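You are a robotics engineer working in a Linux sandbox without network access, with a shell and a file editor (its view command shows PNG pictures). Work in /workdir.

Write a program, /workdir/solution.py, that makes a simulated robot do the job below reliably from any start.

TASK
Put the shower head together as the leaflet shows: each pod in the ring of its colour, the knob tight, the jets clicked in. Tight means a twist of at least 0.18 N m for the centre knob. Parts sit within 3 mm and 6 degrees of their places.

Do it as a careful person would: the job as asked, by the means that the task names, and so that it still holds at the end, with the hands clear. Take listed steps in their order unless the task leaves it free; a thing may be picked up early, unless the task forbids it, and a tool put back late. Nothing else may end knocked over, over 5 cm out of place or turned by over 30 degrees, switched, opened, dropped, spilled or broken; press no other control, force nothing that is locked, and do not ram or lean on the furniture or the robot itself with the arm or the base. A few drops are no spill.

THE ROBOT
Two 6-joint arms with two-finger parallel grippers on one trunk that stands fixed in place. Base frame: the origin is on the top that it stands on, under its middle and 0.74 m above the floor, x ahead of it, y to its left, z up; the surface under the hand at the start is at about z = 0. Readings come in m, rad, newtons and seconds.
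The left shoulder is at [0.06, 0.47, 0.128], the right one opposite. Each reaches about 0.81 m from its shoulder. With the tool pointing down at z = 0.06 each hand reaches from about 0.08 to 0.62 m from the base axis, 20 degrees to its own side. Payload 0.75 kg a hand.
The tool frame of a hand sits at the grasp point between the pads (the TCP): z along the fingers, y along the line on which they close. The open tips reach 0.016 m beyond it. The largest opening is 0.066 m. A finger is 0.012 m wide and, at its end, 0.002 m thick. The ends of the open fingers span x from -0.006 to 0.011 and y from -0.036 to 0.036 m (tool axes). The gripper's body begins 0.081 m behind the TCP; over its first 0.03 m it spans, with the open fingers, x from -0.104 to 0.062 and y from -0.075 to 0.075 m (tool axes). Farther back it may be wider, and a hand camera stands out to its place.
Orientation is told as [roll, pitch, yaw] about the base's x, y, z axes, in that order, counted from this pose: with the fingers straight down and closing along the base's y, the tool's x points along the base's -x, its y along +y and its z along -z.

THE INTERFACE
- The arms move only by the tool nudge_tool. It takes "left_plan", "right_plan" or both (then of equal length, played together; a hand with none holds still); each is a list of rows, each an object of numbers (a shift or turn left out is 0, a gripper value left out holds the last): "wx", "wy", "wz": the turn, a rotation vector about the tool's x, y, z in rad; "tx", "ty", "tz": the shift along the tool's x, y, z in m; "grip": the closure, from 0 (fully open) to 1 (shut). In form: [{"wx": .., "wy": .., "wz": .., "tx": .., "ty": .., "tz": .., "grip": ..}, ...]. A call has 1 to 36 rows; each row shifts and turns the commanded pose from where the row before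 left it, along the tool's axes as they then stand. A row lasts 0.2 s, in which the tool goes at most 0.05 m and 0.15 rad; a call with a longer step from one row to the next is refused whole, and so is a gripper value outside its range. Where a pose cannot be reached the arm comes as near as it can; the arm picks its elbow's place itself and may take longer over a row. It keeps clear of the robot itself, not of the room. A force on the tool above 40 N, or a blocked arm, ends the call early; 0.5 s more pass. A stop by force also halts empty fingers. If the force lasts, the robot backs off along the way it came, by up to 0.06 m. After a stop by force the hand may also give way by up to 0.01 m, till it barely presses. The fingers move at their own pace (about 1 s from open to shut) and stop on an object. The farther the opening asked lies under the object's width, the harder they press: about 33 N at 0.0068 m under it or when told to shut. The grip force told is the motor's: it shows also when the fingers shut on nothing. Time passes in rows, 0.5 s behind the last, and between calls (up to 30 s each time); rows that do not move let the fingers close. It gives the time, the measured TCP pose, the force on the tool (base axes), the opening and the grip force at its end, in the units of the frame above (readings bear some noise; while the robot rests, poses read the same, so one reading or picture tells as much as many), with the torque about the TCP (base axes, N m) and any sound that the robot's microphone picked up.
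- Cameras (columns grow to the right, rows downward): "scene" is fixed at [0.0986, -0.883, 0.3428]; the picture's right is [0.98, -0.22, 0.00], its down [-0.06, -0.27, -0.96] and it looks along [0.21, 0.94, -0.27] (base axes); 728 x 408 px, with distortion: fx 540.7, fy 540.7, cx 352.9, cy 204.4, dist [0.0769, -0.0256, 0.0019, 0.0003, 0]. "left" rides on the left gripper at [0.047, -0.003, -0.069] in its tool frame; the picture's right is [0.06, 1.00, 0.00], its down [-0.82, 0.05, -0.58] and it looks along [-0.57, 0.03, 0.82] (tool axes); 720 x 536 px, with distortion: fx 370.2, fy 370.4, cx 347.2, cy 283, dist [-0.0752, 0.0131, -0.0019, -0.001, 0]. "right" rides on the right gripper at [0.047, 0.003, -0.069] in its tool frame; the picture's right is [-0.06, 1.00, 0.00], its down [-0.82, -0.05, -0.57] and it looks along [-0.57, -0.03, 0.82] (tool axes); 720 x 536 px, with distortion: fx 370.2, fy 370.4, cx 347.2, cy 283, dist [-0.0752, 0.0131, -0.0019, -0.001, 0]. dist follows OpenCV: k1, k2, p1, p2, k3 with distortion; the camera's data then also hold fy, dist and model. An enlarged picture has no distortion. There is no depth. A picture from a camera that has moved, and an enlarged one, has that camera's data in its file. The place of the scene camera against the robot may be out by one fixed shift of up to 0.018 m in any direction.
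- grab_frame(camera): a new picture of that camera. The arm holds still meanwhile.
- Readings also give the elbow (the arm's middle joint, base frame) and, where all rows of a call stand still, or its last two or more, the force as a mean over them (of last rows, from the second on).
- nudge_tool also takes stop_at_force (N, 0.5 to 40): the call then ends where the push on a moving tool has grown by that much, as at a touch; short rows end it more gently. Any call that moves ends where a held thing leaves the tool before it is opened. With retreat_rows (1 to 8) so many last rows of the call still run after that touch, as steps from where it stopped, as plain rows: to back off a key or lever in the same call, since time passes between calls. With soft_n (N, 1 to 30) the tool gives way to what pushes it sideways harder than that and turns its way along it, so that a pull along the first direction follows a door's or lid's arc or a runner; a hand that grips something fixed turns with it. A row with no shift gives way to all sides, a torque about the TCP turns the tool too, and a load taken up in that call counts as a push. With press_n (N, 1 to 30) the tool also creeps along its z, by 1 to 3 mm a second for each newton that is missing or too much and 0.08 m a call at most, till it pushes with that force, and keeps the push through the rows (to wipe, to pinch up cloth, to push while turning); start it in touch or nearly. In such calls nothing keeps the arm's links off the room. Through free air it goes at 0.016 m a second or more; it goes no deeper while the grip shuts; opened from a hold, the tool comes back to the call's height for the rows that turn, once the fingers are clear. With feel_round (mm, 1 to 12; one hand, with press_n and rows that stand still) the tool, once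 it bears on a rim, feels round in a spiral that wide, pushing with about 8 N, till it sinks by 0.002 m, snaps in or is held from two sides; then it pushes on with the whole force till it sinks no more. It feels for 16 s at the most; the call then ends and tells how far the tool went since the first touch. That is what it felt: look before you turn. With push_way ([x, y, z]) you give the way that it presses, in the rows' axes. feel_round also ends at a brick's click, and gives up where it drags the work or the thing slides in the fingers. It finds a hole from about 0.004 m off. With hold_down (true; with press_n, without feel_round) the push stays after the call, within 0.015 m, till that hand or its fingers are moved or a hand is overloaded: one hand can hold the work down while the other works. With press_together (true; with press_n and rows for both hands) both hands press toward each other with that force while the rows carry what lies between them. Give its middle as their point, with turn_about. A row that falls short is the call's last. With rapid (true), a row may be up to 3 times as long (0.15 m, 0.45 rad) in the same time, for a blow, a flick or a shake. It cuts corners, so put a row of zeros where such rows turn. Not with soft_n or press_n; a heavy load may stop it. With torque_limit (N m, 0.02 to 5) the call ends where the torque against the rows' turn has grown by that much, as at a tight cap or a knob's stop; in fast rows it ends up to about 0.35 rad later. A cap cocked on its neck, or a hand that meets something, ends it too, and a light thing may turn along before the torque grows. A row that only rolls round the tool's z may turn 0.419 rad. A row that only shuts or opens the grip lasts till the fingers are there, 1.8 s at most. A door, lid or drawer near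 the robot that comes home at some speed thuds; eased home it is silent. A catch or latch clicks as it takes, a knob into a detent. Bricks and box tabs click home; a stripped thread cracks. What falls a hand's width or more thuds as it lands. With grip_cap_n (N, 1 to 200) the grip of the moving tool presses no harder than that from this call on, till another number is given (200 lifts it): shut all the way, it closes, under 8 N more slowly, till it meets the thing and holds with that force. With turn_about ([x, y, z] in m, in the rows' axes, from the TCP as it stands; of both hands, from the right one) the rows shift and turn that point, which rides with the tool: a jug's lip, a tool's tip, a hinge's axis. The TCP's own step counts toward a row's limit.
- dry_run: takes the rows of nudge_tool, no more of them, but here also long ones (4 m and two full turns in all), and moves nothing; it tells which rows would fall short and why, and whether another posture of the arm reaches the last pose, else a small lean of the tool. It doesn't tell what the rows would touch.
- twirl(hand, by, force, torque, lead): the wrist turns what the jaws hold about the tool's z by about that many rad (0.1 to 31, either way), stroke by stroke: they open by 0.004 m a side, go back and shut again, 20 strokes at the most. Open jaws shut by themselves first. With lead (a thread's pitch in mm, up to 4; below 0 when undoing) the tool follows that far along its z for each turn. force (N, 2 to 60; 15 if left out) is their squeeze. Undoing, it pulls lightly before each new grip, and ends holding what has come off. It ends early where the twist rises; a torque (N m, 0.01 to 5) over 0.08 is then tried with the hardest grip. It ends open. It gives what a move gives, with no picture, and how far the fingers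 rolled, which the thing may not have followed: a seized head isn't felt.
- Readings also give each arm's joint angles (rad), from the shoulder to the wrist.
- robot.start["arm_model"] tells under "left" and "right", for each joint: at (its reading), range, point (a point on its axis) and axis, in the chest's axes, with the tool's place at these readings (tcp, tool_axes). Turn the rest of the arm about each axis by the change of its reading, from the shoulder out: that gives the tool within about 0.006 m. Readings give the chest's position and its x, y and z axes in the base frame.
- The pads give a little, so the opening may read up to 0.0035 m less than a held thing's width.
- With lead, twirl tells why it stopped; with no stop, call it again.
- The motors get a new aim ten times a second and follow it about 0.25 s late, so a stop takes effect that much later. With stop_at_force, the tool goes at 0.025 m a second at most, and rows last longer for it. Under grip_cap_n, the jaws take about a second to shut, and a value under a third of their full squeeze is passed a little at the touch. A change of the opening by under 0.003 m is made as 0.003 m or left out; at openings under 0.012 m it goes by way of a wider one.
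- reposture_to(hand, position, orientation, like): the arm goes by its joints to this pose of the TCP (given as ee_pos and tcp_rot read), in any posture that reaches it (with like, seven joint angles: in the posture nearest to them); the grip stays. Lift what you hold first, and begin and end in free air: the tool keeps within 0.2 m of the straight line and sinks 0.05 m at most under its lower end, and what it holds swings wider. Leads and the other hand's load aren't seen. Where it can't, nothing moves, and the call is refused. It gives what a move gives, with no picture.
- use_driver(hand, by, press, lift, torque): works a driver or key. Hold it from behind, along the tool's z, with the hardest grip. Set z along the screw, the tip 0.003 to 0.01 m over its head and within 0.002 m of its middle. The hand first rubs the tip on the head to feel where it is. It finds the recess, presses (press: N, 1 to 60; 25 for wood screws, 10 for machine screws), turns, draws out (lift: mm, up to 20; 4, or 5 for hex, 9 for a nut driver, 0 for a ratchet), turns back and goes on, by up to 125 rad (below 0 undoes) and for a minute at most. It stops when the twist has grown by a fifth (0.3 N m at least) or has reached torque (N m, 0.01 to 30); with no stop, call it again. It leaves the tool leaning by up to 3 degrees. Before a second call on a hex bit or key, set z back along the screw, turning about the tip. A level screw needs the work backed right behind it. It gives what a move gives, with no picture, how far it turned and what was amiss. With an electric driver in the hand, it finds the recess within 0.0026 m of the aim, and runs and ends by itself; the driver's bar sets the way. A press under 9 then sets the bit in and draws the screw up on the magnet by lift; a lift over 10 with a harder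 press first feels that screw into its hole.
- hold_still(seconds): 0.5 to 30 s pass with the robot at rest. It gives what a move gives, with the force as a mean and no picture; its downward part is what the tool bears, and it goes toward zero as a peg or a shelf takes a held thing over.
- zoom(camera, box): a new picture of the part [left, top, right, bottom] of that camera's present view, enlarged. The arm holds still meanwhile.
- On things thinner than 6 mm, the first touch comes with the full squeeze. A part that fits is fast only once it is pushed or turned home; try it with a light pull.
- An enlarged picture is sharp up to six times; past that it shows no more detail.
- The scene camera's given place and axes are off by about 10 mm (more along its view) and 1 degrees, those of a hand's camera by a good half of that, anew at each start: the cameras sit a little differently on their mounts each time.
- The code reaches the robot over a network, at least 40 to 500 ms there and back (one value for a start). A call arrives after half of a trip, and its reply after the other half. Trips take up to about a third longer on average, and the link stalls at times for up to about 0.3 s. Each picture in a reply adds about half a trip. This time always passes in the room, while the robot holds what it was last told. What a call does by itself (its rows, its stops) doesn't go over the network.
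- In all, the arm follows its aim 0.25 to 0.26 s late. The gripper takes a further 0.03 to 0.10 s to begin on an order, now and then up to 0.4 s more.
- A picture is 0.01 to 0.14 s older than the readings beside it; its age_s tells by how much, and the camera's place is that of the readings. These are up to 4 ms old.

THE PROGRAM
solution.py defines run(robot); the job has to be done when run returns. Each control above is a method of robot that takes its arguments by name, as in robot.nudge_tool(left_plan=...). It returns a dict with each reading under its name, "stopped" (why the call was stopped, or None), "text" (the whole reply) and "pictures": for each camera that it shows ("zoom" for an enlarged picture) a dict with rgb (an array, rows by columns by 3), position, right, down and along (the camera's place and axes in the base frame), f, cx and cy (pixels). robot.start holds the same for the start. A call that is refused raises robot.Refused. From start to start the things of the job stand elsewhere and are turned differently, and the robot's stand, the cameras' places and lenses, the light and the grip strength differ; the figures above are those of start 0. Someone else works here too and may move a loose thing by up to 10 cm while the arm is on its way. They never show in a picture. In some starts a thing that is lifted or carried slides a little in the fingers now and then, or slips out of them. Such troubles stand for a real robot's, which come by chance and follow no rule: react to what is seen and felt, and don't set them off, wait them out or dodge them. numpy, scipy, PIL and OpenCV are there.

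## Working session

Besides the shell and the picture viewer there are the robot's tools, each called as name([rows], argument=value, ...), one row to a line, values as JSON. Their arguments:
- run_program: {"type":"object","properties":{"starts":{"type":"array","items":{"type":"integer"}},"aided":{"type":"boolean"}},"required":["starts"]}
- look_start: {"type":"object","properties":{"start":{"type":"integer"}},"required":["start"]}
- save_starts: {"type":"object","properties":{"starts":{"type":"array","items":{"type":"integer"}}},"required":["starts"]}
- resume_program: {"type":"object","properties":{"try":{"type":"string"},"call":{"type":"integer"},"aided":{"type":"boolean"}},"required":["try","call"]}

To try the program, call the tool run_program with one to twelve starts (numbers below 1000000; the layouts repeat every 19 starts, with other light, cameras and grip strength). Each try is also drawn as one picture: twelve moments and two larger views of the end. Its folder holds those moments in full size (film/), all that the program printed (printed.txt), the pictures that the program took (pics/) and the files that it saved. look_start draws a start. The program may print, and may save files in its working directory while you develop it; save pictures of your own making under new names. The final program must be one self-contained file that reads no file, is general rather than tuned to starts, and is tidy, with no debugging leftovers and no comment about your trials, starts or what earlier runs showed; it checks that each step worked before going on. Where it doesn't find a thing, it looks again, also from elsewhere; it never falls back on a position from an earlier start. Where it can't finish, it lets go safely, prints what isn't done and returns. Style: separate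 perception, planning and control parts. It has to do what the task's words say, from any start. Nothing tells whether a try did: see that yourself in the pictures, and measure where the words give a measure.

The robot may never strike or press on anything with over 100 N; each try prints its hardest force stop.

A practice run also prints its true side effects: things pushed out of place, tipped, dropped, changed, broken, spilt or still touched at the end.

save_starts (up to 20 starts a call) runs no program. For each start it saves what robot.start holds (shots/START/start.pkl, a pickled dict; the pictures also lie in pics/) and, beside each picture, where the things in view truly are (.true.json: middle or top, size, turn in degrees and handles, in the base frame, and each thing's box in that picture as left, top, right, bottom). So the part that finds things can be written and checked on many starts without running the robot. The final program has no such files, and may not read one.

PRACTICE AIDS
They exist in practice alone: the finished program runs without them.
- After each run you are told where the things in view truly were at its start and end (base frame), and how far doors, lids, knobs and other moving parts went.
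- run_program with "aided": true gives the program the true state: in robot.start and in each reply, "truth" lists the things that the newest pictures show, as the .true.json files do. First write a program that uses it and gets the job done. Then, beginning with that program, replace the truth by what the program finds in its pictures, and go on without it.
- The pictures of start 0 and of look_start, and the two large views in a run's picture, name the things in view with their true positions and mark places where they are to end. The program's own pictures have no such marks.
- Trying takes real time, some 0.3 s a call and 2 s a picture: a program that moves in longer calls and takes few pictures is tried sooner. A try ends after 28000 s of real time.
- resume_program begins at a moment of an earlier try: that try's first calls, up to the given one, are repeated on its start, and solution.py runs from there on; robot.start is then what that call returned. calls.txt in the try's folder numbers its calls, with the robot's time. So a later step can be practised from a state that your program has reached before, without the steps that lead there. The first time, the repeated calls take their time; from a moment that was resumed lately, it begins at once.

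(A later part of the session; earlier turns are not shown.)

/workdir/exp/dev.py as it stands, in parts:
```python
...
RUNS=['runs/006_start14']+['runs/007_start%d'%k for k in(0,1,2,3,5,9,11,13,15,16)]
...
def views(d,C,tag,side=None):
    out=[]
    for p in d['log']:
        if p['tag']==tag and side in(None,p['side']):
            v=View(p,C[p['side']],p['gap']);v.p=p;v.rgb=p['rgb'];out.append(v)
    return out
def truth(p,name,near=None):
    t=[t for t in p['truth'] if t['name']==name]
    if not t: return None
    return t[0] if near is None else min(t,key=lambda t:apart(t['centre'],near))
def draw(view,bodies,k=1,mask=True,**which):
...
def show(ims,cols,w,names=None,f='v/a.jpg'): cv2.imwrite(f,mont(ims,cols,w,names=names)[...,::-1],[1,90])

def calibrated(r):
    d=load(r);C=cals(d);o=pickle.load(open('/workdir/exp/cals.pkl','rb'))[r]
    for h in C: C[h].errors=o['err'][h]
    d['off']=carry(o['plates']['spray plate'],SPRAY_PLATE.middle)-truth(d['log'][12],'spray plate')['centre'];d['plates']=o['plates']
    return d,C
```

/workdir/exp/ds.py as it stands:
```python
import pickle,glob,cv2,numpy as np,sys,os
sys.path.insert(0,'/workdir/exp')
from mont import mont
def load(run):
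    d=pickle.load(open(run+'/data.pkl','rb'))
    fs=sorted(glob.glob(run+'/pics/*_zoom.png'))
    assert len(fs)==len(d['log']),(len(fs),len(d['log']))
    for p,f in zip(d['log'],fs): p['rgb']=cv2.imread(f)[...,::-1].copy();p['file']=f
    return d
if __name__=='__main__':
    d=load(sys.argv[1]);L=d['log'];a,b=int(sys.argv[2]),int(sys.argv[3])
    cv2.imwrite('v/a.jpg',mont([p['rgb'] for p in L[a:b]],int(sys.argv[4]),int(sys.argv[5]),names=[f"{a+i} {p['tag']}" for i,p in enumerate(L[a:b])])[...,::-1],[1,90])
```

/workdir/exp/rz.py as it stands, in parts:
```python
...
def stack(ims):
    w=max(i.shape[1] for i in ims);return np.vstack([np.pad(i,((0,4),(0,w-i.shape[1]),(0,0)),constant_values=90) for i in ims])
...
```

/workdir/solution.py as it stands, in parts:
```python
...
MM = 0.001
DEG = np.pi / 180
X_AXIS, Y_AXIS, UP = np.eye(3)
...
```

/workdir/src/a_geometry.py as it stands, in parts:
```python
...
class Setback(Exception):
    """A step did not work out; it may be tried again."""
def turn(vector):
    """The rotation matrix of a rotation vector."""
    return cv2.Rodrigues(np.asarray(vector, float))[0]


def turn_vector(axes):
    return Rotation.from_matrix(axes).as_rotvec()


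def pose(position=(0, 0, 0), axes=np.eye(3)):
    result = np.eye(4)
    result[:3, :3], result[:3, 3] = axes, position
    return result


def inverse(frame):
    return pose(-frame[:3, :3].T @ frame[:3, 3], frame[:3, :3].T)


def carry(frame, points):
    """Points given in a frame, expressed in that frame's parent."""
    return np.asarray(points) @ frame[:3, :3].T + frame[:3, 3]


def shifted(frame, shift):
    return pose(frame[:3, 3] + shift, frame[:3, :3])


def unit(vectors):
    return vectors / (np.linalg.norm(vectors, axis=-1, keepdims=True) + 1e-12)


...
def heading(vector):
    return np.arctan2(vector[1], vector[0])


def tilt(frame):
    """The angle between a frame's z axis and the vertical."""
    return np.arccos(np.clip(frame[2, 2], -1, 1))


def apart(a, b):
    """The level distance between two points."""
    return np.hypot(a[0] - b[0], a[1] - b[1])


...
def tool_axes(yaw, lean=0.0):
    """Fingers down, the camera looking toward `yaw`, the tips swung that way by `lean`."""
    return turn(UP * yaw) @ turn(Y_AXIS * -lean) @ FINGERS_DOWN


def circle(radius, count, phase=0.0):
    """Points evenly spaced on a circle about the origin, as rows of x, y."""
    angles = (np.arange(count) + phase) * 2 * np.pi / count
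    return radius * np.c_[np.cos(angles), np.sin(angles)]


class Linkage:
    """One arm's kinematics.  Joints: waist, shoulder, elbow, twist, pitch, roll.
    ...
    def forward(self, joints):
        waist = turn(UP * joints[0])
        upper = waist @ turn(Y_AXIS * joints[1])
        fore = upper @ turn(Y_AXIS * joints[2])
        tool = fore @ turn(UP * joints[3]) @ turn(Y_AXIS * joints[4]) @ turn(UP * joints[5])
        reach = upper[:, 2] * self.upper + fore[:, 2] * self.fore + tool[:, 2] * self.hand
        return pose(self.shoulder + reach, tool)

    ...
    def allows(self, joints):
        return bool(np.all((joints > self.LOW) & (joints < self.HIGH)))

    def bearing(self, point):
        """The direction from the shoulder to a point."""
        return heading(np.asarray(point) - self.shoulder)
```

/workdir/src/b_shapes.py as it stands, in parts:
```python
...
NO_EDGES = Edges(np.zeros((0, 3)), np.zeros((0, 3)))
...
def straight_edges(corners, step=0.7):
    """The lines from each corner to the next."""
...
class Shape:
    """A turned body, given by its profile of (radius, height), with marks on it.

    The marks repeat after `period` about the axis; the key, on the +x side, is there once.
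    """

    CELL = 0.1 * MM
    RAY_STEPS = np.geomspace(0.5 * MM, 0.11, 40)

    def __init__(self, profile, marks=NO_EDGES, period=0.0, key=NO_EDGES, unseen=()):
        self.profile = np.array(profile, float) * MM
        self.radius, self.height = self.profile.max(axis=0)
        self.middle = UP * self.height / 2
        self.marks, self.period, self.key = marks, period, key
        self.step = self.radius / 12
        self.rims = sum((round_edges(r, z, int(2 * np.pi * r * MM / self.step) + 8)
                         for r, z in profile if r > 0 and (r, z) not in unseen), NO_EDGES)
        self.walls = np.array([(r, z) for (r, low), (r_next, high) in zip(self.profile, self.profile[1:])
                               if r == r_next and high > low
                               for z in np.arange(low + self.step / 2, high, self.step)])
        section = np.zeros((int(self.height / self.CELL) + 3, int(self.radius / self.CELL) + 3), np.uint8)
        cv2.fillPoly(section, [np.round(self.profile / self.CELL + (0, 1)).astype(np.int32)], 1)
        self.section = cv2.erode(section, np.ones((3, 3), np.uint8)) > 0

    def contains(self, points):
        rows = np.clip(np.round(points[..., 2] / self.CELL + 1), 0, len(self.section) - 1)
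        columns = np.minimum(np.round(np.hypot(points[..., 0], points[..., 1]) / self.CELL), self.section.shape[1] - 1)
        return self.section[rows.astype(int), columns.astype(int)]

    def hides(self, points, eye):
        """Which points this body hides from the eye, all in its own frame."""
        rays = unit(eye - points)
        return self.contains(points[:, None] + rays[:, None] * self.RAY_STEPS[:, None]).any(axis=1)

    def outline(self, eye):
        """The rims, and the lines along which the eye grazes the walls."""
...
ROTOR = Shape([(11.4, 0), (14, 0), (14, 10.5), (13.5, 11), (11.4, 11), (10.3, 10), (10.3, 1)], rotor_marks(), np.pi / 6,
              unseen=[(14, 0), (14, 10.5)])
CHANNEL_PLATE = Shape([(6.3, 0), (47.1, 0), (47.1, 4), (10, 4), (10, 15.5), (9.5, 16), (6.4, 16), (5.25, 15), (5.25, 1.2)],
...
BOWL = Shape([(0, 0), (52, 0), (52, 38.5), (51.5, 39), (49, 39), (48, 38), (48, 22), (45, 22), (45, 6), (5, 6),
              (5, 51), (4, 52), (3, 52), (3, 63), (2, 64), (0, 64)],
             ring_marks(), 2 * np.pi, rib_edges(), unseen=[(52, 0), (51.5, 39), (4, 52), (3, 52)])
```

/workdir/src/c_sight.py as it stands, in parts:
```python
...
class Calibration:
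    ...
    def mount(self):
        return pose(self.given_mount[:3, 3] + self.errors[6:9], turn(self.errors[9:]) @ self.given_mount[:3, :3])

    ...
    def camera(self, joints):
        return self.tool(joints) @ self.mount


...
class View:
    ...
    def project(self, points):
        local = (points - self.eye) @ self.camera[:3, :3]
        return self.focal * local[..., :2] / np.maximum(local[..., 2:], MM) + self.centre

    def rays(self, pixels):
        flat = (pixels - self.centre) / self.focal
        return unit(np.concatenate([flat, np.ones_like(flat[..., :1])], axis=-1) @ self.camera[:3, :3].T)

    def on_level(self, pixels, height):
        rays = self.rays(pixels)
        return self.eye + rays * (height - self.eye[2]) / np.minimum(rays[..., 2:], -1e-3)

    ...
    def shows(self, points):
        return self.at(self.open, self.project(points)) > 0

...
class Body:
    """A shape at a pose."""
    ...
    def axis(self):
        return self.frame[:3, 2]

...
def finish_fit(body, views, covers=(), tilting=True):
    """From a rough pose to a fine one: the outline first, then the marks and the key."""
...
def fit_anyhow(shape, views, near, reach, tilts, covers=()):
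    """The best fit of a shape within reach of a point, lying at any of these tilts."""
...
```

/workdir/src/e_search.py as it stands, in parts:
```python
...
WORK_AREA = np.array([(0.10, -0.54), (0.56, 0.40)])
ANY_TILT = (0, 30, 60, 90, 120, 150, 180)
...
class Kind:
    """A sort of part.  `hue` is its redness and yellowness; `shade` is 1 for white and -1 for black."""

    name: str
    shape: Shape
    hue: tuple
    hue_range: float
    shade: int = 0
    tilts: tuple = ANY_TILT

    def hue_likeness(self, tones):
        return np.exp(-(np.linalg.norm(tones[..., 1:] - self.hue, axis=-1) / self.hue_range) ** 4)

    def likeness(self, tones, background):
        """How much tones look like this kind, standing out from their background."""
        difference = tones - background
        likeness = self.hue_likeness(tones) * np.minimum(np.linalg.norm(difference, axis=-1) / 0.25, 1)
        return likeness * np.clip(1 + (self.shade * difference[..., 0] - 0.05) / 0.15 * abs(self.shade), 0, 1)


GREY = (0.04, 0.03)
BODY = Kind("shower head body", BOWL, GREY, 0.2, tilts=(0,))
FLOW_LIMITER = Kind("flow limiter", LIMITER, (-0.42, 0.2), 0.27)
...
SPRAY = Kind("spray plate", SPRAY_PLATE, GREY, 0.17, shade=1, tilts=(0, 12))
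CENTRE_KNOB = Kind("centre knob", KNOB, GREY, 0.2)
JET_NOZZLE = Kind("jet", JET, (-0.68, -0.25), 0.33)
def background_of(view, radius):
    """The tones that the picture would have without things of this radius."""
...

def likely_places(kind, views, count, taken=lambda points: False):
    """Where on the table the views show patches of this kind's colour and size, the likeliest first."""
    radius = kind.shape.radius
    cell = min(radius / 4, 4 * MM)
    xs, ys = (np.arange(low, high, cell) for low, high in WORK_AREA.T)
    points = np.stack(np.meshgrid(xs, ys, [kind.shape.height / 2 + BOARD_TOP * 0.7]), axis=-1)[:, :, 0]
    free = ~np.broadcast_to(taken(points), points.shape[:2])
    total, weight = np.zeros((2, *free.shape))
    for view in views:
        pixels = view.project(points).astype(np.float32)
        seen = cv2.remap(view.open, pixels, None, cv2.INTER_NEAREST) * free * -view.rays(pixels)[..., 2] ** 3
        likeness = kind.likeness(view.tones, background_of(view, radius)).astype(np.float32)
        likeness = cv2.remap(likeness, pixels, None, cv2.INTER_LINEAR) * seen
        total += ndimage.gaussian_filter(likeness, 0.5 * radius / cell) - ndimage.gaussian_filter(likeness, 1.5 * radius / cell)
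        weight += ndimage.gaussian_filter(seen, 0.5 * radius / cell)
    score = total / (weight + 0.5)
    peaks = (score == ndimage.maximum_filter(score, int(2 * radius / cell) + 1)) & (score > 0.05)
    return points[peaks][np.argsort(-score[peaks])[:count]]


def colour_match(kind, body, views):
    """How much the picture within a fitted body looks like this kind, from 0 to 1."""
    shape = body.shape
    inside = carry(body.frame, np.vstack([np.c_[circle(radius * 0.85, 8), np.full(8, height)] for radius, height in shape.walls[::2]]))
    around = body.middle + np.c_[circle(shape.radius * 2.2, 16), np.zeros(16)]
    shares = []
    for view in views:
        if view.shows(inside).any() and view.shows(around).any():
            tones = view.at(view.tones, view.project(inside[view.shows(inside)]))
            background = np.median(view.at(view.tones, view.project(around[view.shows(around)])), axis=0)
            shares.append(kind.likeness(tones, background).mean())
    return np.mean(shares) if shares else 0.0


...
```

```bash
cd /workdir && python - <<'E'
s=open('src/b_shapes.py').read()
s=s.replace('''    The marks repeat after `period` about the axis; the key, on the +x side, is there once.
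    """
''','''    The marks repeat after `period` about the axis; the key, on the +x side, is there once.
    Where vanes stand out from the profile, `bulk` is a profile that takes them in.
    """
''')
s=s.replace('''    CELL = 0.1 * MM
    RAY_STEPS''','''    CELL = 0.1 * MM
    SURROUND = 30 * MM
    RAY_STEPS''')
s=s.replace("key=NO_EDGES, unseen=()):","key=NO_EDGES, unseen=(), bulk=None):")
s=s.replace('''        self.section = cv2.erode(section, np.ones((3, 3), np.uint8)) > 0
''','''        self.section = cv2.erode(section, np.ones((3, 3), np.uint8)) > 0
        bulk = np.array(bulk or profile, float) * MM
        self.girth = bulk[:, 0].max()
        solid = np.zeros((int((self.height + 2 * self.SURROUND) / self.CELL), int((self.girth + self.SURROUND) / self.CELL)), np.uint8)
        cv2.fillPoly(solid, [np.round((bulk + (0, self.SURROUND)) / self.CELL).astype(np.int32)], 1)
        self.distances = (ndimage.distance_transform_edt(1 - solid) - ndimage.distance_transform_edt(solid)) * self.CELL

    def distance(self, points):
        """From the surface, negative within; it is not told beyond SURROUND."""
        rows = np.clip((points[..., 2] + self.SURROUND) / self.CELL, 0, len(self.distances) - 1)
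        columns = np.minimum(np.hypot(points[..., 0], points[..., 1]) / self.CELL, self.distances.shape[1] - 1)
        return self.distances[rows.astype(int), columns.astype(int)]
''')
s=s.replace("              unseen=[(14, 0), (14, 10.5)])","              unseen=[(14, 0), (14, 10.5)], bulk=[(10.3, 0), (23, 0), (23, 11), (10.3, 11)])")
open('src/b_shapes.py','w').write(s)

s=open('src/e_search.py').read()
s=s.replace('''    """A sort of part.  `hue` is its redness and yellowness; `shade` is 1 for white and -1 for black."""
''','''    """A sort of part.

    `hue` is its redness and yellowness; `shade` is 1 for white and -1 for black.
    Shiny parts are better told by their `rim`, a radius and a height.
    """
''')
s=s.replace('''    tilts: tuple = ANY_TILT
''','''    tilts: tuple = ANY_TILT
    rim: tuple = ()
''')
s=s.replace('GREY, 0.2, tilts=(0,))','GREY, 0.2, tilts=(0,), rim=(50 * MM, 39 * MM))').replace('KNOB, GREY, 0.2)','KNOB, GREY, 0.2, tilts=(0, 30, 60, 90), rim=(13.5 * MM, 16 * MM))')
old=s[s.index("def likely_places("):s.index("def colour_match(")]
new='''def patch_map(kind, views, points, free):
    """Over a grid of points, how far the views show a patch of this kind's colour and size."""
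    size = kind.shape.girth / (points[0, 1, 0] - points[0, 0, 0])
    total, weight = np.zeros((2, *free.shape))
    for view in views:
        pixels = view.project(points).astype(np.float32)
        seen = cv2.remap(view.open, pixels, None, cv2.INTER_NEAREST) * free * -view.rays(pixels)[..., 2] ** 3
        likeness = kind.likeness(view.tones, background_of(view, kind.shape.girth)).astype(np.float32)
        likeness = cv2.remap(likeness, pixels, None, cv2.INTER_LINEAR) * seen
        total += ndimage.gaussian_filter(likeness, 0.5 * size) - ndimage.gaussian_filter(likeness, 1.5 * size)
        weight += ndimage.gaussian_filter(seen, 0.5 * size)
    return total / (weight + 0.5)


def circle_votes(view, radius, height, points):
    """Over a grid of points, how much of a level circle about each the view shows."""
    rows, columns, angles, strength = view.edge_pixels
    pixels = np.c_[columns, rows].astype(float)
    places = view.on_level(pixels, height)[:, :2]
    along = view.on_level(pixels + np.c_[-np.sin(angles), np.cos(angles)], height)[:, :2] - places
    cell = points[0, 1, 0] - points[0, 0, 0]
    lengths = np.tile(np.minimum(np.linalg.norm(along, axis=1), cell) * strength, 2)
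    inward = np.vstack([unit(along), -unit(along)])[:, ::-1] * (1, -1)
    centres = (np.vstack([places, places]) + radius * inward - points[0, 0, :2]) / cell + 0.5
    sectors = np.zeros((8, *points.shape[:2]))
    within = ((centres > 0) & (centres < points.shape[1::-1])).all(axis=1)
    sector = (np.arctan2(*inward[within].T) // (np.pi / 4)).astype(int) % 8
    np.add.at(sectors, (sector, *centres[within, ::-1].astype(int).T), lengths[within])
    blur = 0.1 * radius / cell
    return np.minimum(ndimage.gaussian_filter(sectors, (0, blur, blur)) * 8 * blur**2 / radius, 1).mean(axis=0)


def rim_map(kind, views, points, free):
    """Over a grid of points, how far the views show this kind's rim, standing on the table or the board."""
    radius, height = kind.rim
    total, weight = np.zeros((2, *free.shape))
    for view in views:
        votes = np.maximum(*(circle_votes(view, radius, height + floor, points) for floor in (0, BOARD_TOP)))
        total += ndimage.maximum_filter(votes**3, 5)
        weight += view.shows(points)
    return ndimage.gaussian_filter(total / (ndimage.gaussian_filter(weight, 8) + 1), 1) * free * 2


def likely_places(kind, views, count, taken=lambda points: False):
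    """Where on the table the views suggest a thing of this kind, the likeliest first."""
    cell = min(kind.shape.girth / (8 if kind.rim else 4), 4 * MM)
    xs, ys = (np.arange(low, high, cell) for low, high in WORK_AREA.T)
    points = np.stack(np.meshgrid(xs, ys, [kind.shape.height / 2 + BOARD_TOP * 0.7]), axis=-1)[:, :, 0]
    free = ~np.broadcast_to(taken(points), points.shape[:2])
    places = []
    for make_map in [rim_map] * bool(kind.rim) + [patch_map] * (kind is not BODY):
        score = make_map(kind, views, points, free)
        peaks = (score == ndimage.maximum_filter(score, int(2 * kind.shape.girth / cell) + 1)) & (score > 0.05)
        best = points[peaks][np.argsort(-score[peaks])[:count]]
        places += [place for place in best if all(apart(place, other) > kind.shape.girth for other in places)]
    return places


'''
s=s.replace(old,new)
open('src/e_search.py','w').write(s)
E
cat > exp/t14.py <<'E'
from dev import *
ims=[]
for r in RUNS:
    d,C=calibrated(r);t0=time.time()
    S=views(d,C,'survey','right');V=views(d,C,'bowl')
    P=likely_places(BODY,S,2);sp=d['plates']['spray plate'][:3,3]
    P=[p for p in P if apart(p,sp)>0.05][0]
    near=np.r_[P[:2],BOARD_TOP]+BOWL.middle
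    b=fit_anyhow(BOWL,V,near,0.015,(0,))
    t=truth(V[0].p,'shower head body')
    print(r[9:],'%.2f'%b.score,(b.frame[:3,3]-[t['centre'][0]+.061,t['centre'][1],.012]-d['off'])*1000,'tilt %.2f yaw %.2f'%(tilt(b.frame)/DEG,heading(b.frame[:3,0])/DEG),t['yaw'],'%.1fs'%(time.time()-t0))
    for v in V:
        c=finish_fit(b,[v]);print('     %.2f'%c.score,(c.middle-b.middle)*1000,turn_vector(c.frame[:3,:3]@b.frame[:3,:3].T)/DEG)
    if len(ims)<6: ims+=[draw(v,[b]) for v in V[:3]]
show(ims,3,640)
E
python exp/t14.py
```

```text
start14 0.68 [1.63 0.   0.87] tilt 0.32 yaw -0.60 -90.0 1.1s
     0.73 [-0.01 -0.2   0.01] [ 0.03  0.05 -0.06]
     0.77 [-0.15  0.09  0.04] [-0.13  0.01 -0.02]
     0.74 [ 0.06 -0.12 -0.15] [-0.01 -0.09 -0.23]
     0.75 [-0.04  0.4   0.21] [-0.18 -0.15 -0.09]
     0.76 [ 0.13  0.06 -0.1 ] [-0.08  0.12  0.09]
start0 0.73 [-0.19  0.02 -0.05] tilt 0.22 yaw -0.02 -90.0 1.2s
     0.79 [ 0.01  0.03 -0.1 ] [0.02 0.11 0.05]
     0.79 [-0.22 -0.09  0.03] [-0.02 -0.1  -0.05]
     0.81 [-0.11 -0.12  0.18] [-0.03 -0.07 -0.16]
     0.79 [0.31 0.26 0.15] [-0.12 -0.07  0.1 ]
     0.78 [0.1  0.09 0.1 ] [-0.06  0.15 -0.01]
start1 0.68 [0.28 0.07 0.35] tilt 0.56 yaw -0.09 -90.0 1.1s
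     0.75 [ 0.21 -0.12 -0.15] [ 0.06  0.34 -0.05]
     0.75 [ 0.06 -0.29  0.1 ] [ 0.09 -0.09 -0.14]
     0.75 [ 0.15  0.23 -0.07] [ 0.09 -0.11 -0.16]
     0.74 [-0.05 -0.09 -0.14] [-0.06 -0.06  0.1 ]
     0.74 [-0.14  0.25 -0.21] [-0.08  0.19  0.02]
start2 0.63 [ 2.8  -1.1  -1.78] tilt 0.57 yaw -0.37 -90.0 1.2s
     0.71 [ 0.08  0.22 -0.14] [ 0.1   0.06 -0.01]
     0.71 [ 0.04 -0.31 -0.11] [ 0.05 -0.06 -0.1 ]
     0.71 [ 0.17 -0.06  0.03] [-0.11 -0.25 -0.15]
     0.72 [ 0.02 -0.03 -0.12] [-0.06  0.1   0.09]
     0.71 [-0.33  0.07  0.21] [ 0.13 -0.11  0.  ]
start3 0.73 [-0.71  0.03 -0.38] tilt 0.08 yaw 0.45 -90.0 1.1s
     0.75 [-0.1   0.1  -0.04] [-0.07  0.06 -0.03]
     0.76 [ 0.15 -0.01  0.13] [ 0.03 -0.   -0.01]
     0.74 [ 0.09 -0.11  0.1 ] [-0.01 -0.04 -0.14]
     0.77 [-0.04  0.08  0.04] [-0.05 -0.    0.05]
     0.75 [-0.06 -0.1   0.06] [-0.01  0.01 -0.06]
start5 0.66 [-0.18  0.16  0.63] tilt 0.43 yaw -0.20 -90.0 1.4s
     0.67 [ 0.11 -0.13 -0.17] [0.07 0.33 0.02]
     0.70 [-0.12 -0.02 -0.15] [ 0.1  -0.2  -0.05]
     0.68 [ 0.09  0.21 -0.11] [ 0.23 -0.04 -0.07]
     0.67 [-0.04  0.    0.02] [-0.04 -0.08  0.09]
     0.66 [ 0.09  0.02 -0.09] [-0.11 -0.    0.04]
start9 0.65 [-1.95  0.14  0.26] tilt 0.04 yaw 0.55 -90.0 1.4s
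     0.72 [-0.23 -0.22 -0.57] [ 0.19 -0.    0.05]
     0.77 [-0.13  0.22 -0.31] [-0.09 -0.26 -0.13]
     0.76 [ 0.2   0.02 -0.19] [ 0.01 -0.21 -0.16]
     0.72 [0.33 0.03 0.25] [-0.1  -0.17  0.03]
     0.75 [ 0.06 -0.01 -0.5 ] [0.03 0.02 0.02]
start11 0.69 [-0.65  0.3   0.88] tilt 0.47 yaw 0.16 -90.0 1.3s
     0.75 [ 0.08 -0.07  0.1 ] [0.16 0.06 0.06]
     0.78 [-0.25 -0.19  0.26] [ 0.12 -0.19 -0.02]
     0.78 [-0.34 -0.19 -0.03] [ 0.15 -0.18  0.  ]
     0.76 [0.14 0.2  0.33] [ 0.05 -0.16  0.18]
     0.76 [0.03 0.17 0.07] [-0.01 -0.07  0.08]
start13 0.59 [-1.92 -0.43 -0.2 ] tilt 0.32 yaw 0.76 -90.0 1.3s
     0.71 [-0.04  0.21 -0.8 ] [ 0.05  0.09 -0.01]
     0.75 [-0.18  0.05  0.04] [0.09 0.16 0.04]
     0.74 [ 0.57  0.16 -0.37] [ 0.03  0.29 -0.24]
     0.75 [ 0.14 -0.52 -0.08] [ 0.01  0.21 -0.14]
     0.71 [-0.03 -0.01 -0.82] [0.24 0.06 0.05]
start15 0.70 [ 0.6  -0.06 -0.06] tilt 0.12 yaw -0.21 -90.0 1.0s
     0.72 [-0.01  0.05 -0.16] [0.06 0.11 0.02]
     0.75 [-0.    0.04 -0.28] [ 0.03 -0.21 -0.08]
     0.75 [ 0.1   0.06 -0.23] [ 0.03 -0.17 -0.17]
     0.72 [ 0.27 -0.16  0.  ] [-0.14 -0.01  0.02]
     0.72 [-0.08  0.02 -0.28] [-0.08  0.12  0.03]
start16 0.70 [ 0.56 -0.29  0.1 ] tilt 0.36 yaw -0.30 -90.0 1.2s
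     0.76 [-0.08 -0.15 -0.34] [0.12 0.01 0.06]
     0.75 [-0.05  0.01 -0.16] [-0.06 -0.16 -0.08]
     0.75 [ 0.04  0.26 -0.12] [-0.09 -0.14 -0.13]
     0.73 [ 0.4  -0.04 -0.23] [-0.08 -0.05  0.09]
     0.74 [-0.04 -0.04 -0.09] [0.08 0.02 0.05]
```

```bash
cd /workdir && python - <<'E'
import json,numpy as np
for k in range(19):
    T=json.load(open(f'shots/{k}/pics/000_scene.true.json'))['things']
    g=lambda n:[t for t in T if n in t['name']]
    b=g('head body')[0]['centre'];l=g('leaflet')[0]
    others=[(t['name'],t['centre'],t['size']) for t in T if not any(w in t['name'] for w in('pod','jet','plate','rotor','knob','limiter','shower head'))]
    print(k,b[:2],l['centre'],l['size'],l['yaw'],others)
E
cat > exp/t15.py <<'E'
from dev import *
d,C=calibrated(RUNS[0]);V=views(d,C,'bowl');S=views(d,C,'survey','right')
t=truth(V[0].p,'shower head body')
b=fit_anyhow(BOWL,V,np.array([t['centre'][0]+.061,t['centre'][1],.044])+d['off'],0.015,(0,))
boxes=[((-190,-330,-12),(80,330,0),0),((-153,-295,0),(-127,-120,6),0),((-176,-14,0),(-50,14,32),0),((-137,-27,0),(-113,27,18),0)]+[((52,-10,0),(68,10,18),a) for a in(45,135,225,315)]
ims=[]
for v in V[:2]+S[:1]+S[3:6]:
    im=cv2.resize(v.rgb,None,fx=1,fy=1)
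    for lo,hi,a in boxes:
        c=np.array(list(product(*zip(lo,hi))))*MM;P=carry(b.frame@pose(axes=turn(UP*a*DEG)),c)
        for i in range(8):
            for j in(1,2,4):
                if not i&j:
                    L=P[i]+np.linspace(0,1,30)[:,None]*(P[i|j]-P[i]);L=L[(L-v.eye)@v.camera[:3,2]>0.03]
                    cv2.polylines(im,[v.project(L).astype(np.int32)],False,(255,255,0),1)
    ims.append(im)
show(ims,3,640)
E
python exp/t15.py
```

```text
Traceback (most recent call last):
  File "<stdin>", line 6, in <module>
KeyError: 'size'
```

View /workdir/v/a.jpg

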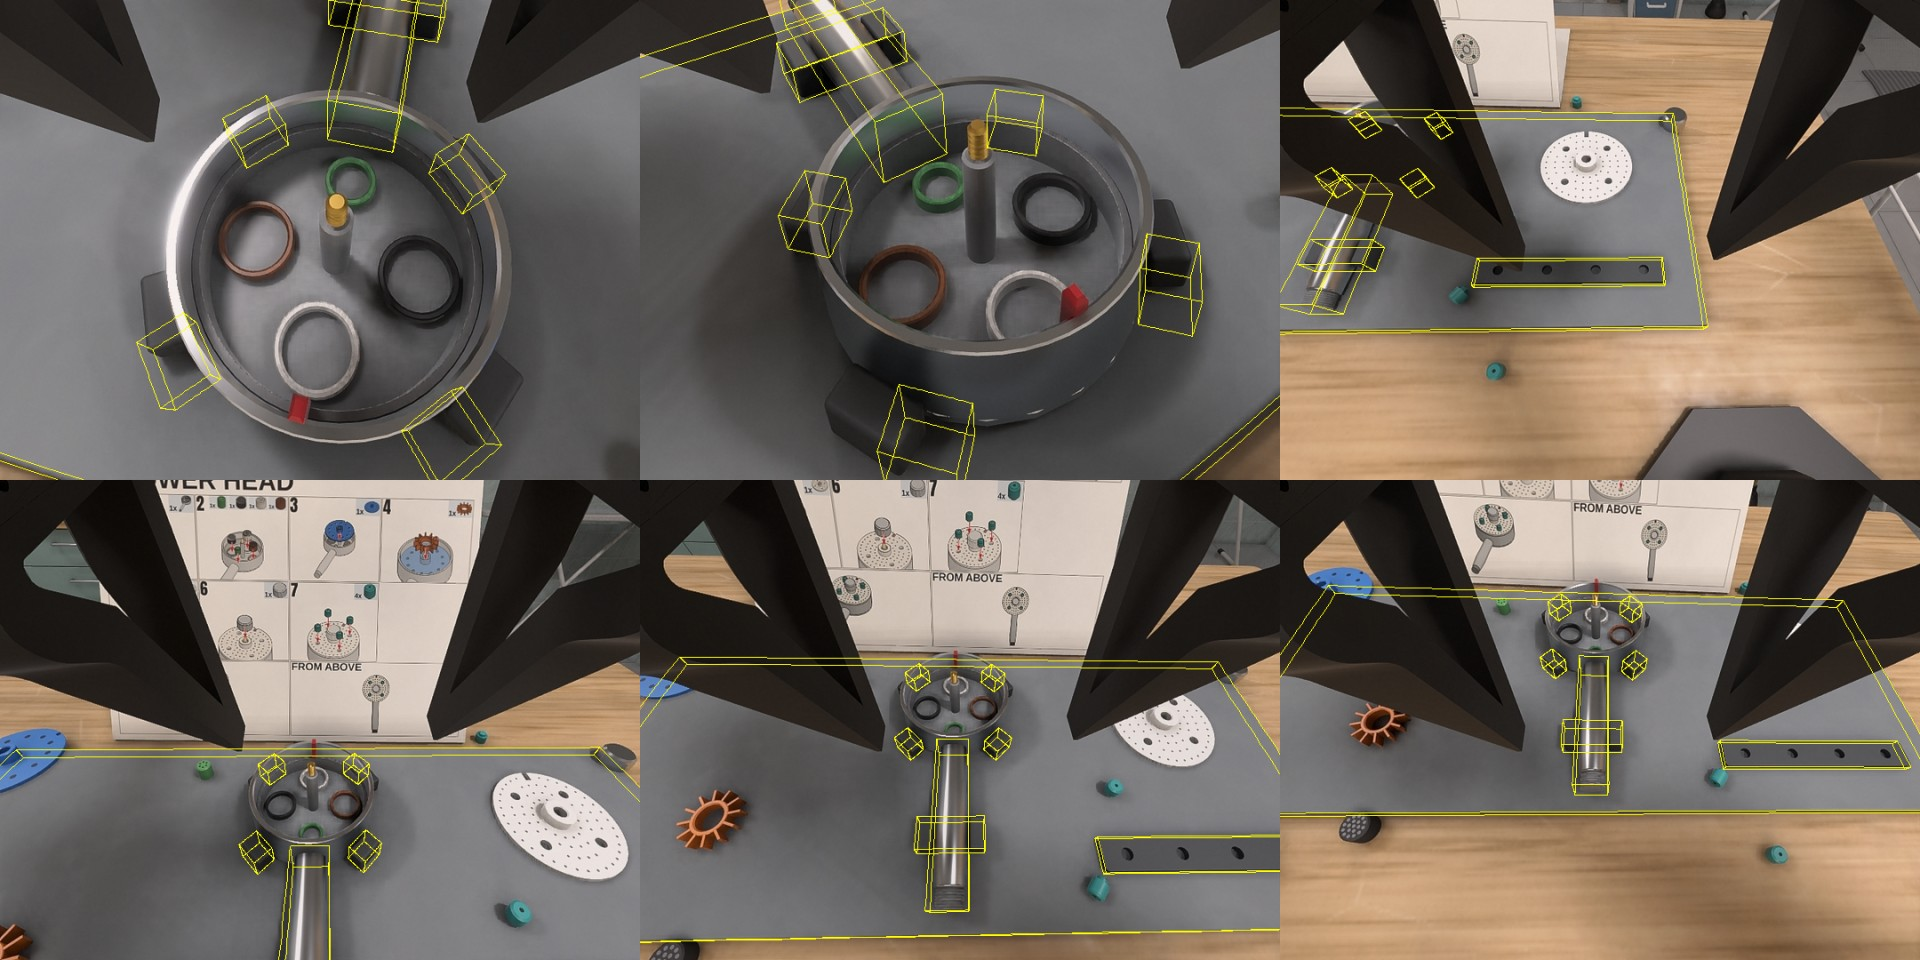

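```bash
cd /workdir && python - <<'E'
import json,numpy as np
for k in range(19):
    T=json.load(open(f'shots/{k}/pics/000_scene.true.json'))['things']
    g=lambda n:[t for t in T if n in t['name']]
    b=g('head body')[0]['centre'];l=g('leaflet')[0]
    others=[(t['name'],t.get('centre',t.get('top'))) for t in T if not any(w in t['name'] for w in('pod','jet','plate','rotor','knob','limiter','shower head'))]
    near=[(t['name'][:7],t['centre'][0],round(t['centre'][1]-b[1],3)) for t in T if any(w in t['name'] for w in('pod','jet','plate','rotor','knob','limiter')) and t['centre'][0]>0.475]
    print(k,b[1],l['centre'][0],round(l['centre'][1]-b[1],3),l['size'],l['yaw'],near)
print(others)
E
```

```text
0 -0.07 0.618 -0.103 [0.42, 0.193, 0.265] -88.0 []Traceback (most recent call last):
  File "<stdin>", line 5, in <module>
IndexError: list index out of range
```

```bash
cd /workdir && python - <<'E'
import json,numpy as np,glob
for k in range(19):
    T={(t['name'],tuple(t.get('centre',[]))):t for f in glob.glob(f'shots/{k}/pics/*.true.json') for t in json.load(open(f))['things']}.values()
    g=lambda n:[t for t in T if n in t['name']]
    try: b=g('head body')[0]['centre'];l=g('leaflet')[0]
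    except: print(k,'?');continue
    near=[(t['name'][:7],t['centre'][0],round(t['centre'][1]-b[1],3)) for t in T if any(w in t['name'] for w in('pod','jet','plate','rotor','knob','limiter')) and t['centre'][0]>0.475]
    print(k,b[1],l['centre'][0],round(l['centre'][1]-b[1],3),l['size'],l['yaw'],near)
E
```

```text
0 -0.07 0.618 -0.103 [0.42, 0.193, 0.265] -88.0 []
1 ?
2 -0.07 0.613 -0.073 [0.42, 0.193, 0.265] -91.0 []
3 -0.02 0.617 -0.011 [0.42, 0.193, 0.265] -90.0 []
4 -0.07 0.631 -0.009 [0.42, 0.193, 0.265] -89.0 [('jet noz', 0.483, 0.102), ('centre ', 0.479, -0.263)]
5 -0.07 0.614 0.021 [0.42, 0.193, 0.265] -88.0 []
6 -0.07 0.634 0.043 [0.42, 0.193, 0.265] -91.0 []
7 -0.07 0.63 0.02 [0.42, 0.193, 0.265] -89.0 [('massage', 0.482, 0.122)]
8 -0.07 0.613 -0.088 [0.42, 0.193, 0.265] -91.0 []
9 -0.07 0.619 -0.044 [0.42, 0.193, 0.265] -87.0 []
10 -0.07 0.62 0.0 [0.42, 0.193, 0.265] -90.0 [('channel', 0.476, 0.292)]
11 -0.07 0.616 0.042 [0.42, 0.193, 0.265] -88.0 []
12 -0.07 0.625 -0.019 [0.42, 0.193, 0.265] -87.0 []
13 -0.12 0.633 0.002 [0.42, 0.193, 0.265] -89.0 []
14 -0.12 0.61 0.029 [0.42, 0.193, 0.265] -91.0 [('channel', 0.478, 0.321), ('jet noz', 0.518, -0.201)]
15 -0.07 0.618 -0.057 [0.42, 0.193, 0.265] -87.0 []
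16 -0.07 0.625 -0.029 [0.42, 0.193, 0.265] -90.0 []
17 -0.07 0.629 0.006 [0.42, 0.193, 0.265] -89.0 [('jet noz', 0.485, -0.22)]
18 -0.12 0.625 -0.019 [0.42, 0.193, 0.265] -87.0 [('jet noz', 0.483, -0.203)]
```

```bash
cd /workdir && cat > src/f_scene.py <<'E'


# =============================================================================
# Planning: the room that the hands have
# =============================================================================

class Box:
    """A block between two corners (mm), turned by `yaw` (degrees) about the bowl's axis."""

    def __init__(self, low, high, yaw=0):
        self.half = np.subtract(high, low) * MM / 2
        self.frame = pose(axes=turn(UP * yaw * DEG)) @ pose(np.add(high, low) * MM / 2)

    def beyond(self, points):
        return np.abs(carry(inverse(self.frame), points)) - self.half

    def distance(self, points):
        beyond = self.beyond(points)
        return np.linalg.norm(np.maximum(beyond, 0), axis=-1) + np.minimum(beyond.max(axis=-1), 0)

    def corners(self):
        return carry(self.frame, np.array(list(product((-1, 1), repeat=3))) * self.half)


BOARD = Box((-190, -330, -12), (80, 330, 0))
RACK = Box((-153, -295, 0), (-127, -120, 6))
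HANDLE_AND_CRADLE = [Box((-176, -14, 0), (-50, 14, 32)), Box((-137, -27, 0), (-113, 27, 18)),
                     *(Box((52, -10, 0), (68, 10, 18), yaw) for yaw in (-135, -60, 60, 135))]
BEYOND_THE_BOARD = Box((-400, 410, -50), (400, 900, 85))
ROBOT_COLUMNS = [((0.0, 0.0), 0.05), ((0.03, 0.47), 0.12), ((0.03, -0.47), 0.12)]


def prism_points(section, half_width, step=15 * MM):
    """Points round a prism along y, of a section given as (x, z) in mm."""
    rim = straight_edges([(x, 0, z) for x, z in section + section[:1]], step / MM).points
    rim = np.vstack([rim, [(x * MM, 0, z * MM) for x, z in section]])
    return np.vstack([rim + Y_AXIS * y for y in np.linspace(-half_width, half_width, int(2 * half_width / step) + 1)])


GRIPPER_BODY = np.vstack([
    prism_points([(33, -68), (50, -59), (61, -75), (66, -120), (45, -200), (-45, -200),
                  (-108, -140), (-108, -103), (-90, -79)], 30 * MM, 20 * MM),
    prism_points([(34, -77), (34, -115), (-34, -115), (-34, -77)], 79 * MM, 25 * MM)])


def hand_points(gap):
    """Points on the hand's surface in the tool frame, close together toward the fingertips."""
    blends = np.array([((1 - u) * (1 - v), (1 - u) * v, u * (1 - v), u * v)
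                       for u in np.linspace(0, 1, 5) for v in (0, 0.5, 1) if u in (0, 1) or v != 0.5])
    fingers = [blends @ (corners[:4] + (corners[4:] - corners[:4]) * share)
               for corners in finger_corners(gap) for share in np.linspace(0, 1, 18) ** 1.4]
    return np.vstack(fingers + [GRIPPER_BODY])


def surface_points(body):
    """Points on a body's rims, in the frame that its pose is given in."""
    rings = [np.c_[circle(radius, 20), np.full(20, height)] for radius, height in body.shape.bulk]
    return carry(body.frame, np.vstack(rings))


@dataclass
class Scene:
    """The bowl, which tells where the board and all that is fixed on it stand, and the parts.

    All of them may be out by `doubt`.
    """

    bowl: Body
    parts: list = field(default_factory=list)
    doubt: float = 0.0

    def local(self, points):
        return carry(inverse(self.bowl.frame), points)

    def having(self, *bodies):
        return Scene(self.bowl, self.parts + list(bodies), self.doubt)

    def without(self, body):
        return Scene(self.bowl, [part for part in self.parts if part is not body], self.doubt)

    def clearance(self, points):
        """How far points keep from everything solid; it is not told beyond Shape.SURROUND."""
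        room = min(Shape.SURROUND, *((np.hypot(*(points[:, :2] - centre).T) - radius).min() for centre, radius in ROBOT_COLUMNS))
        points = points[points[:, 2] < 0.11 + self.doubt]
        if not len(points):
            return room
        local = self.local(points)
        gaps = [local[:, 2].min() + BOARD_TOP] + [box.distance(local).min() for box in (BOARD, RACK, *HANDLE_AND_CRADLE)]
        low, high = points.min(axis=0), points.max(axis=0)
        for body in (self.bowl, *self.parts):
            if np.linalg.norm(np.clip(body.middle, low, high) - body.middle) < 1.3 * body.shape.girth + Shape.SURROUND:
                gaps.append(body.shape.distance(carry(inverse(body.frame), points)).min())
        return min(room, min(gaps) - self.doubt)

    def trespass(self, points):
        """How deep points go where the leaflet leans behind the board, or other things may lie beside it."""
        local = self.local(points)
        leaflet = (local[:, 0] - 0.095 - 0.26 * local[:, 2]).max()
        return max(0.0, max(leaflet, -BEYOND_THE_BOARD.distance(local).min()) + self.doubt)

    def floor(self, point):
        """The point on the board or the table under a point."""
        local = self.local(point) * (1, 1, 0)
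        return carry(self.bowl.frame, local - UP * BOARD_TOP * (BOARD.distance(local) > 0))

    def room_at(self, spot):
        """How wide a circle round a spot on the floor is level and free."""
        local = self.local(spot) * (1, 1, 0)
        gaps = [abs(BOARD.beyond(local)[:2].max())] + [box.distance(local) for box in (RACK, *HANDLE_AND_CRADLE)]
        gaps += [apart(body.middle, spot) - body.shape.girth for body in (self.bowl, *self.parts)]
        return min(gaps + [apart(centre, spot) - radius - 0.03 for centre, radius in ROBOT_COLUMNS])

    def in_plain_view(self, point, eye):
        return self.clearance(point + unit(eye - point) * np.arange(0.025, 0.1, 0.004)[:, None]) + self.doubt > 0

    def blot_out_fixtures(self, view):
        """Take the bowl, its handle and its cradle out of what a view is searched for."""
        outlines = [carry(self.bowl.frame, box.corners()) for box in HANDLE_AND_CRADLE]
        outlines.append(surface_points(self.bowl))
        for points in outlines:
            view.blot_out(points)
E
cat > src/g_plan.py <<'E'


# =============================================================================
# Planning: paths and viewpoints
# =============================================================================

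WIDE_OPEN = 66 * MM
SIGHT_LINE = unit(np.array([-0.27, 0, 1]))


def leeway(scene, points):
    return scene.clearance(points) - scene.trespass(points)


def plan_route(linkage, scene, start, goal, carried):
    """Corners of a path in joint angles, along which the `carried` points (tool frame) keep clear."""
    def room(joints):
        return leeway(scene, carry(linkage.forward(joints), carried))

    def tightest(corners, enough):
        least = np.inf
        for a, b in zip(corners, corners[1:]):
            count = int(np.abs((b - a) * (35, 35, 25, 15, 15, 8)).sum()) + 2
            for joints in np.linspace(a, b, count):
                least = min(least, room(joints))
                if least < enough:
                    return least
        return least

    wanted = min(12 * MM, room(start) - MM, room(goal) - MM)
    best, best_room = None, -np.inf
    for rise, draw_in in sorted(product((0, 0.05, 0.1, 0.17, 0.26, 0.4), (0, 0.3, 0.7)), key=lambda way: way[0] + way[1] / 2):
        detour = np.array([0, -rise - draw_in / 2, draw_in, 0, rise - draw_in / 2, 0])
        corners = [start, *np.clip([start + detour, goal + detour], Linkage.LOW, Linkage.HIGH), goal] if detour.any() else [start, goal]
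        least = min(tightest(corners, best_room), tightest(corners[1:-1], best_room) - 0.5 * (12 * MM - wanted))
        if least > best_room:
            best, best_room = corners, least
        if least >= wanted:
            break
    if best_room < wanted - 15 * MM:
        raise Setback("no free way for the hand")
    return best[1:]


@dataclass
class Viewpoint:
    tool: np.ndarray
    joints: np.ndarray
    ray: np.ndarray


def viewpoints(calibration, scene, point, distances, leans):
    """Free poses of the open hand from which its camera sees a point."""
    linkage, camera, hand = calibration.linkage, calibration.mount[:3, 3], hand_points(WIDE_OPEN)
    found = []
    for distance, lean, swing in product(distances, leans, np.arange(-150, 151, 15) * DEG):
        axes = tool_axes(linkage.bearing(point) + swing, lean)
        tool = pose(point - axes @ (camera + SIGHT_LINE * distance), axes)
        joints = linkage.joints(tool)
        if linkage.allows(joints) and joints[2] > 0.3 and scene.in_plain_view(point, carry(tool, camera)):
            points = carry(tool, hand)
            if scene.clearance(points) > 15 * MM - scene.doubt / 2 and not scene.trespass(points):
                found.append(Viewpoint(tool, joints, axes @ SIGHT_LINE))
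    return found


def varied_viewpoints(choices, count):
    """Viewpoints whose postures differ as much as can be, in an order that spares the wrist."""
    chosen = sorted(choices, key=lambda spot: abs(spot.joints[5]))[:1]
    while 0 < len(chosen) < min(count, len(choices)):
        chosen.append(max(choices, key=lambda spot: min(np.linalg.norm((spot.joints - other.joints) * (2, 2, 1, 2, 1, 0.6))
                                                        for other in chosen)))
    return sorted(chosen, key=lambda spot: spot.joints[5])


def next_viewpoint(choices, joints, rays_so_far, facing=np.zeros(3)):
    """A steep viewpoint near the present posture that looks another way, and if asked against `facing`."""
    def cost(spot):
        nearest = min((np.arccos(np.clip(spot.ray @ ray, -1, 1)) for ray in rays_so_far), default=np.pi)
        return (np.linalg.norm(spot.joints - joints) + 3 * (1 + spot.tool[2, 2])
                + 30 * max(35 * DEG - nearest, 0) / max(len(rays_so_far), 1) ** 2 + 15 * spot.ray @ facing)
    return min(choices, key=cost)


# =============================================================================
# Planning: taking a part and setting it down
# =============================================================================

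FINGER_END = 16 * MM
PAD_MIDDLE = 3 * MM
LETTING_GO = 7 * MM
DEPTHS = np.array([4.5, 2.5]) * MM
SEATING_LEANS = np.array([0, -10, 10, -20, 20]) * DEG
ANY_LEANS = np.array([0, -15, 15, -30, 30, -40, 40, -50, 50, -90, 90, -130, 130, -140, 140]) * DEG


@dataclass
class Hold:
    """A way to hold a part, as the tool's poses in the part's frame: one for each turn about its axis."""

    tools: list
    width: float
    cost: float


def holds_on(shape, leans, off_axis=PAD_MIDDLE):
    """Holds across a part's round side, the tool leaning from its axis by each of `leans`."""
    radius, upper, lower = shape.grip
    spins = np.arange(0, 2 * np.pi - 0.01, shape.period if shape is ROTOR else 15 * DEG)
    holds = []
    for lean, depth in product(leans, DEPTHS):
        pinch = UP * (upper + (lower - upper) * abs(lean) / np.pi)
        axes = tool_axes(0, lean)
        tool = pose(pinch - axes @ (off_axis, 0, FINGER_END - depth), axes)
        cost = min(abs(lean), 60 * DEG) / (20 * DEG) + (DEPTHS[0] - depth) / (2 * MM)
        holds.append(Hold([pose(axes=turn(UP * spin)) @ tool for spin in spins], 2 * radius, cost))
    return holds


def holds_by_the_ends(shape):
    tools = [pose(shape.middle) @ pose(axes=turn(UP * spin) @ turn(X_AXIS * side * np.pi / 2)) @ pose((-PAD_MIDDLE, 0, -FINGER_END))
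             for spin in np.arange(0, 360, 15) * DEG for side in (-1, 1)]
    return [Hold(tools, shape.height, 5)]


def levelled(body):
    """The same body; if any turn about its axis will do, turned so that its y axis is level."""
    if body.shape.keyed or body.shape is ROTOR or tilt(body.frame) % np.pi < DEG:
        return body
    level = unit(np.cross(UP, body.axis))
    return Body(body.shape, pose(body.frame[:3, 3], np.c_[np.cross(level, body.axis), level, body.axis]), body.score)


def merit(linkage, scene, tool, hand, least):
    """How good a pose is for the hand to be let down into; -inf if it has less than `least` room."""
    slant = np.pi - tilt(tool)
    if slant > 56 * DEG:
        return -np.inf
    joints = linkage.joints(tool)
    if not (linkage.allows(joints) and linkage.allows(linkage.joints(shifted(tool, UP * 25 * MM)))):
        return -np.inf
    points, room = carry(tool, hand), 3 * MM
    for lift in (0, 6 * MM, 14 * MM, 25 * MM):
        room = min(room, scene.clearance(points + UP * lift))
        if room < least:
            return -np.inf
    strain = 6 * max(0.6 - joints[2], 0) + (joints[3] / 1.1) ** 2 + (joints[5] / 2.0) ** 2
    return 1.5 * room / MM - 0.3 * scene.trespass(points) / MM - strain - slant / (30 * DEG) - 5 * abs(tool[2, 1])


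def merits(linkage, scene, body, hold, margin, least):
    """The merit of each turn of a hold on a body, the fingers `margin` wider than the body."""
    hand, scene = hand_points(hold.width + margin), scene.having(body)
    return np.array([merit(linkage, scene, body.frame @ tool, hand, least) for tool in hold.tools])


@dataclass
class Errand:
    """A hand takes a part at `grasp`, from `opening`, and sets it down as one of `goals`."""

    side: str
    grasp: np.ndarray
    opening: float
    width: float
    goals: list
    merit: float


def best_errand(side, linkage, scene, part, holds, targets, least):
    """The best way to bring a part to one of `targets`, each a body and what it is worth; or None."""
    best = None
    for hold in sorted(holds, key=lambda hold: hold.cost):
        if best and best.merit > 9 + max(worth for _, worth in targets) - hold.cost - 2:
            break
        wide, narrow = (merits(linkage, scene, part, hold, margin, least) for margin in (14 * MM, LETTING_GO))
        taking = np.maximum(wide, narrow - 1.5)
        for target, worth in targets if np.isfinite(taking).any() else ():
            leaving = merits(linkage, scene, target, hold, LETTING_GO, least)
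            totals = taking + (leaving if target.keyed else leaving.max()) + worth - hold.cost
            k = totals.argmax()
            if totals[k] > (best.merit if best else -np.inf):
                opening = hold.width + (14 * MM if wide[k] == taking[k] else LETTING_GO)
                best = Errand(side, part.frame @ hold.tools[k], opening, hold.width, [target], totals[k])
    return best
E
```

```text
(no output)
```

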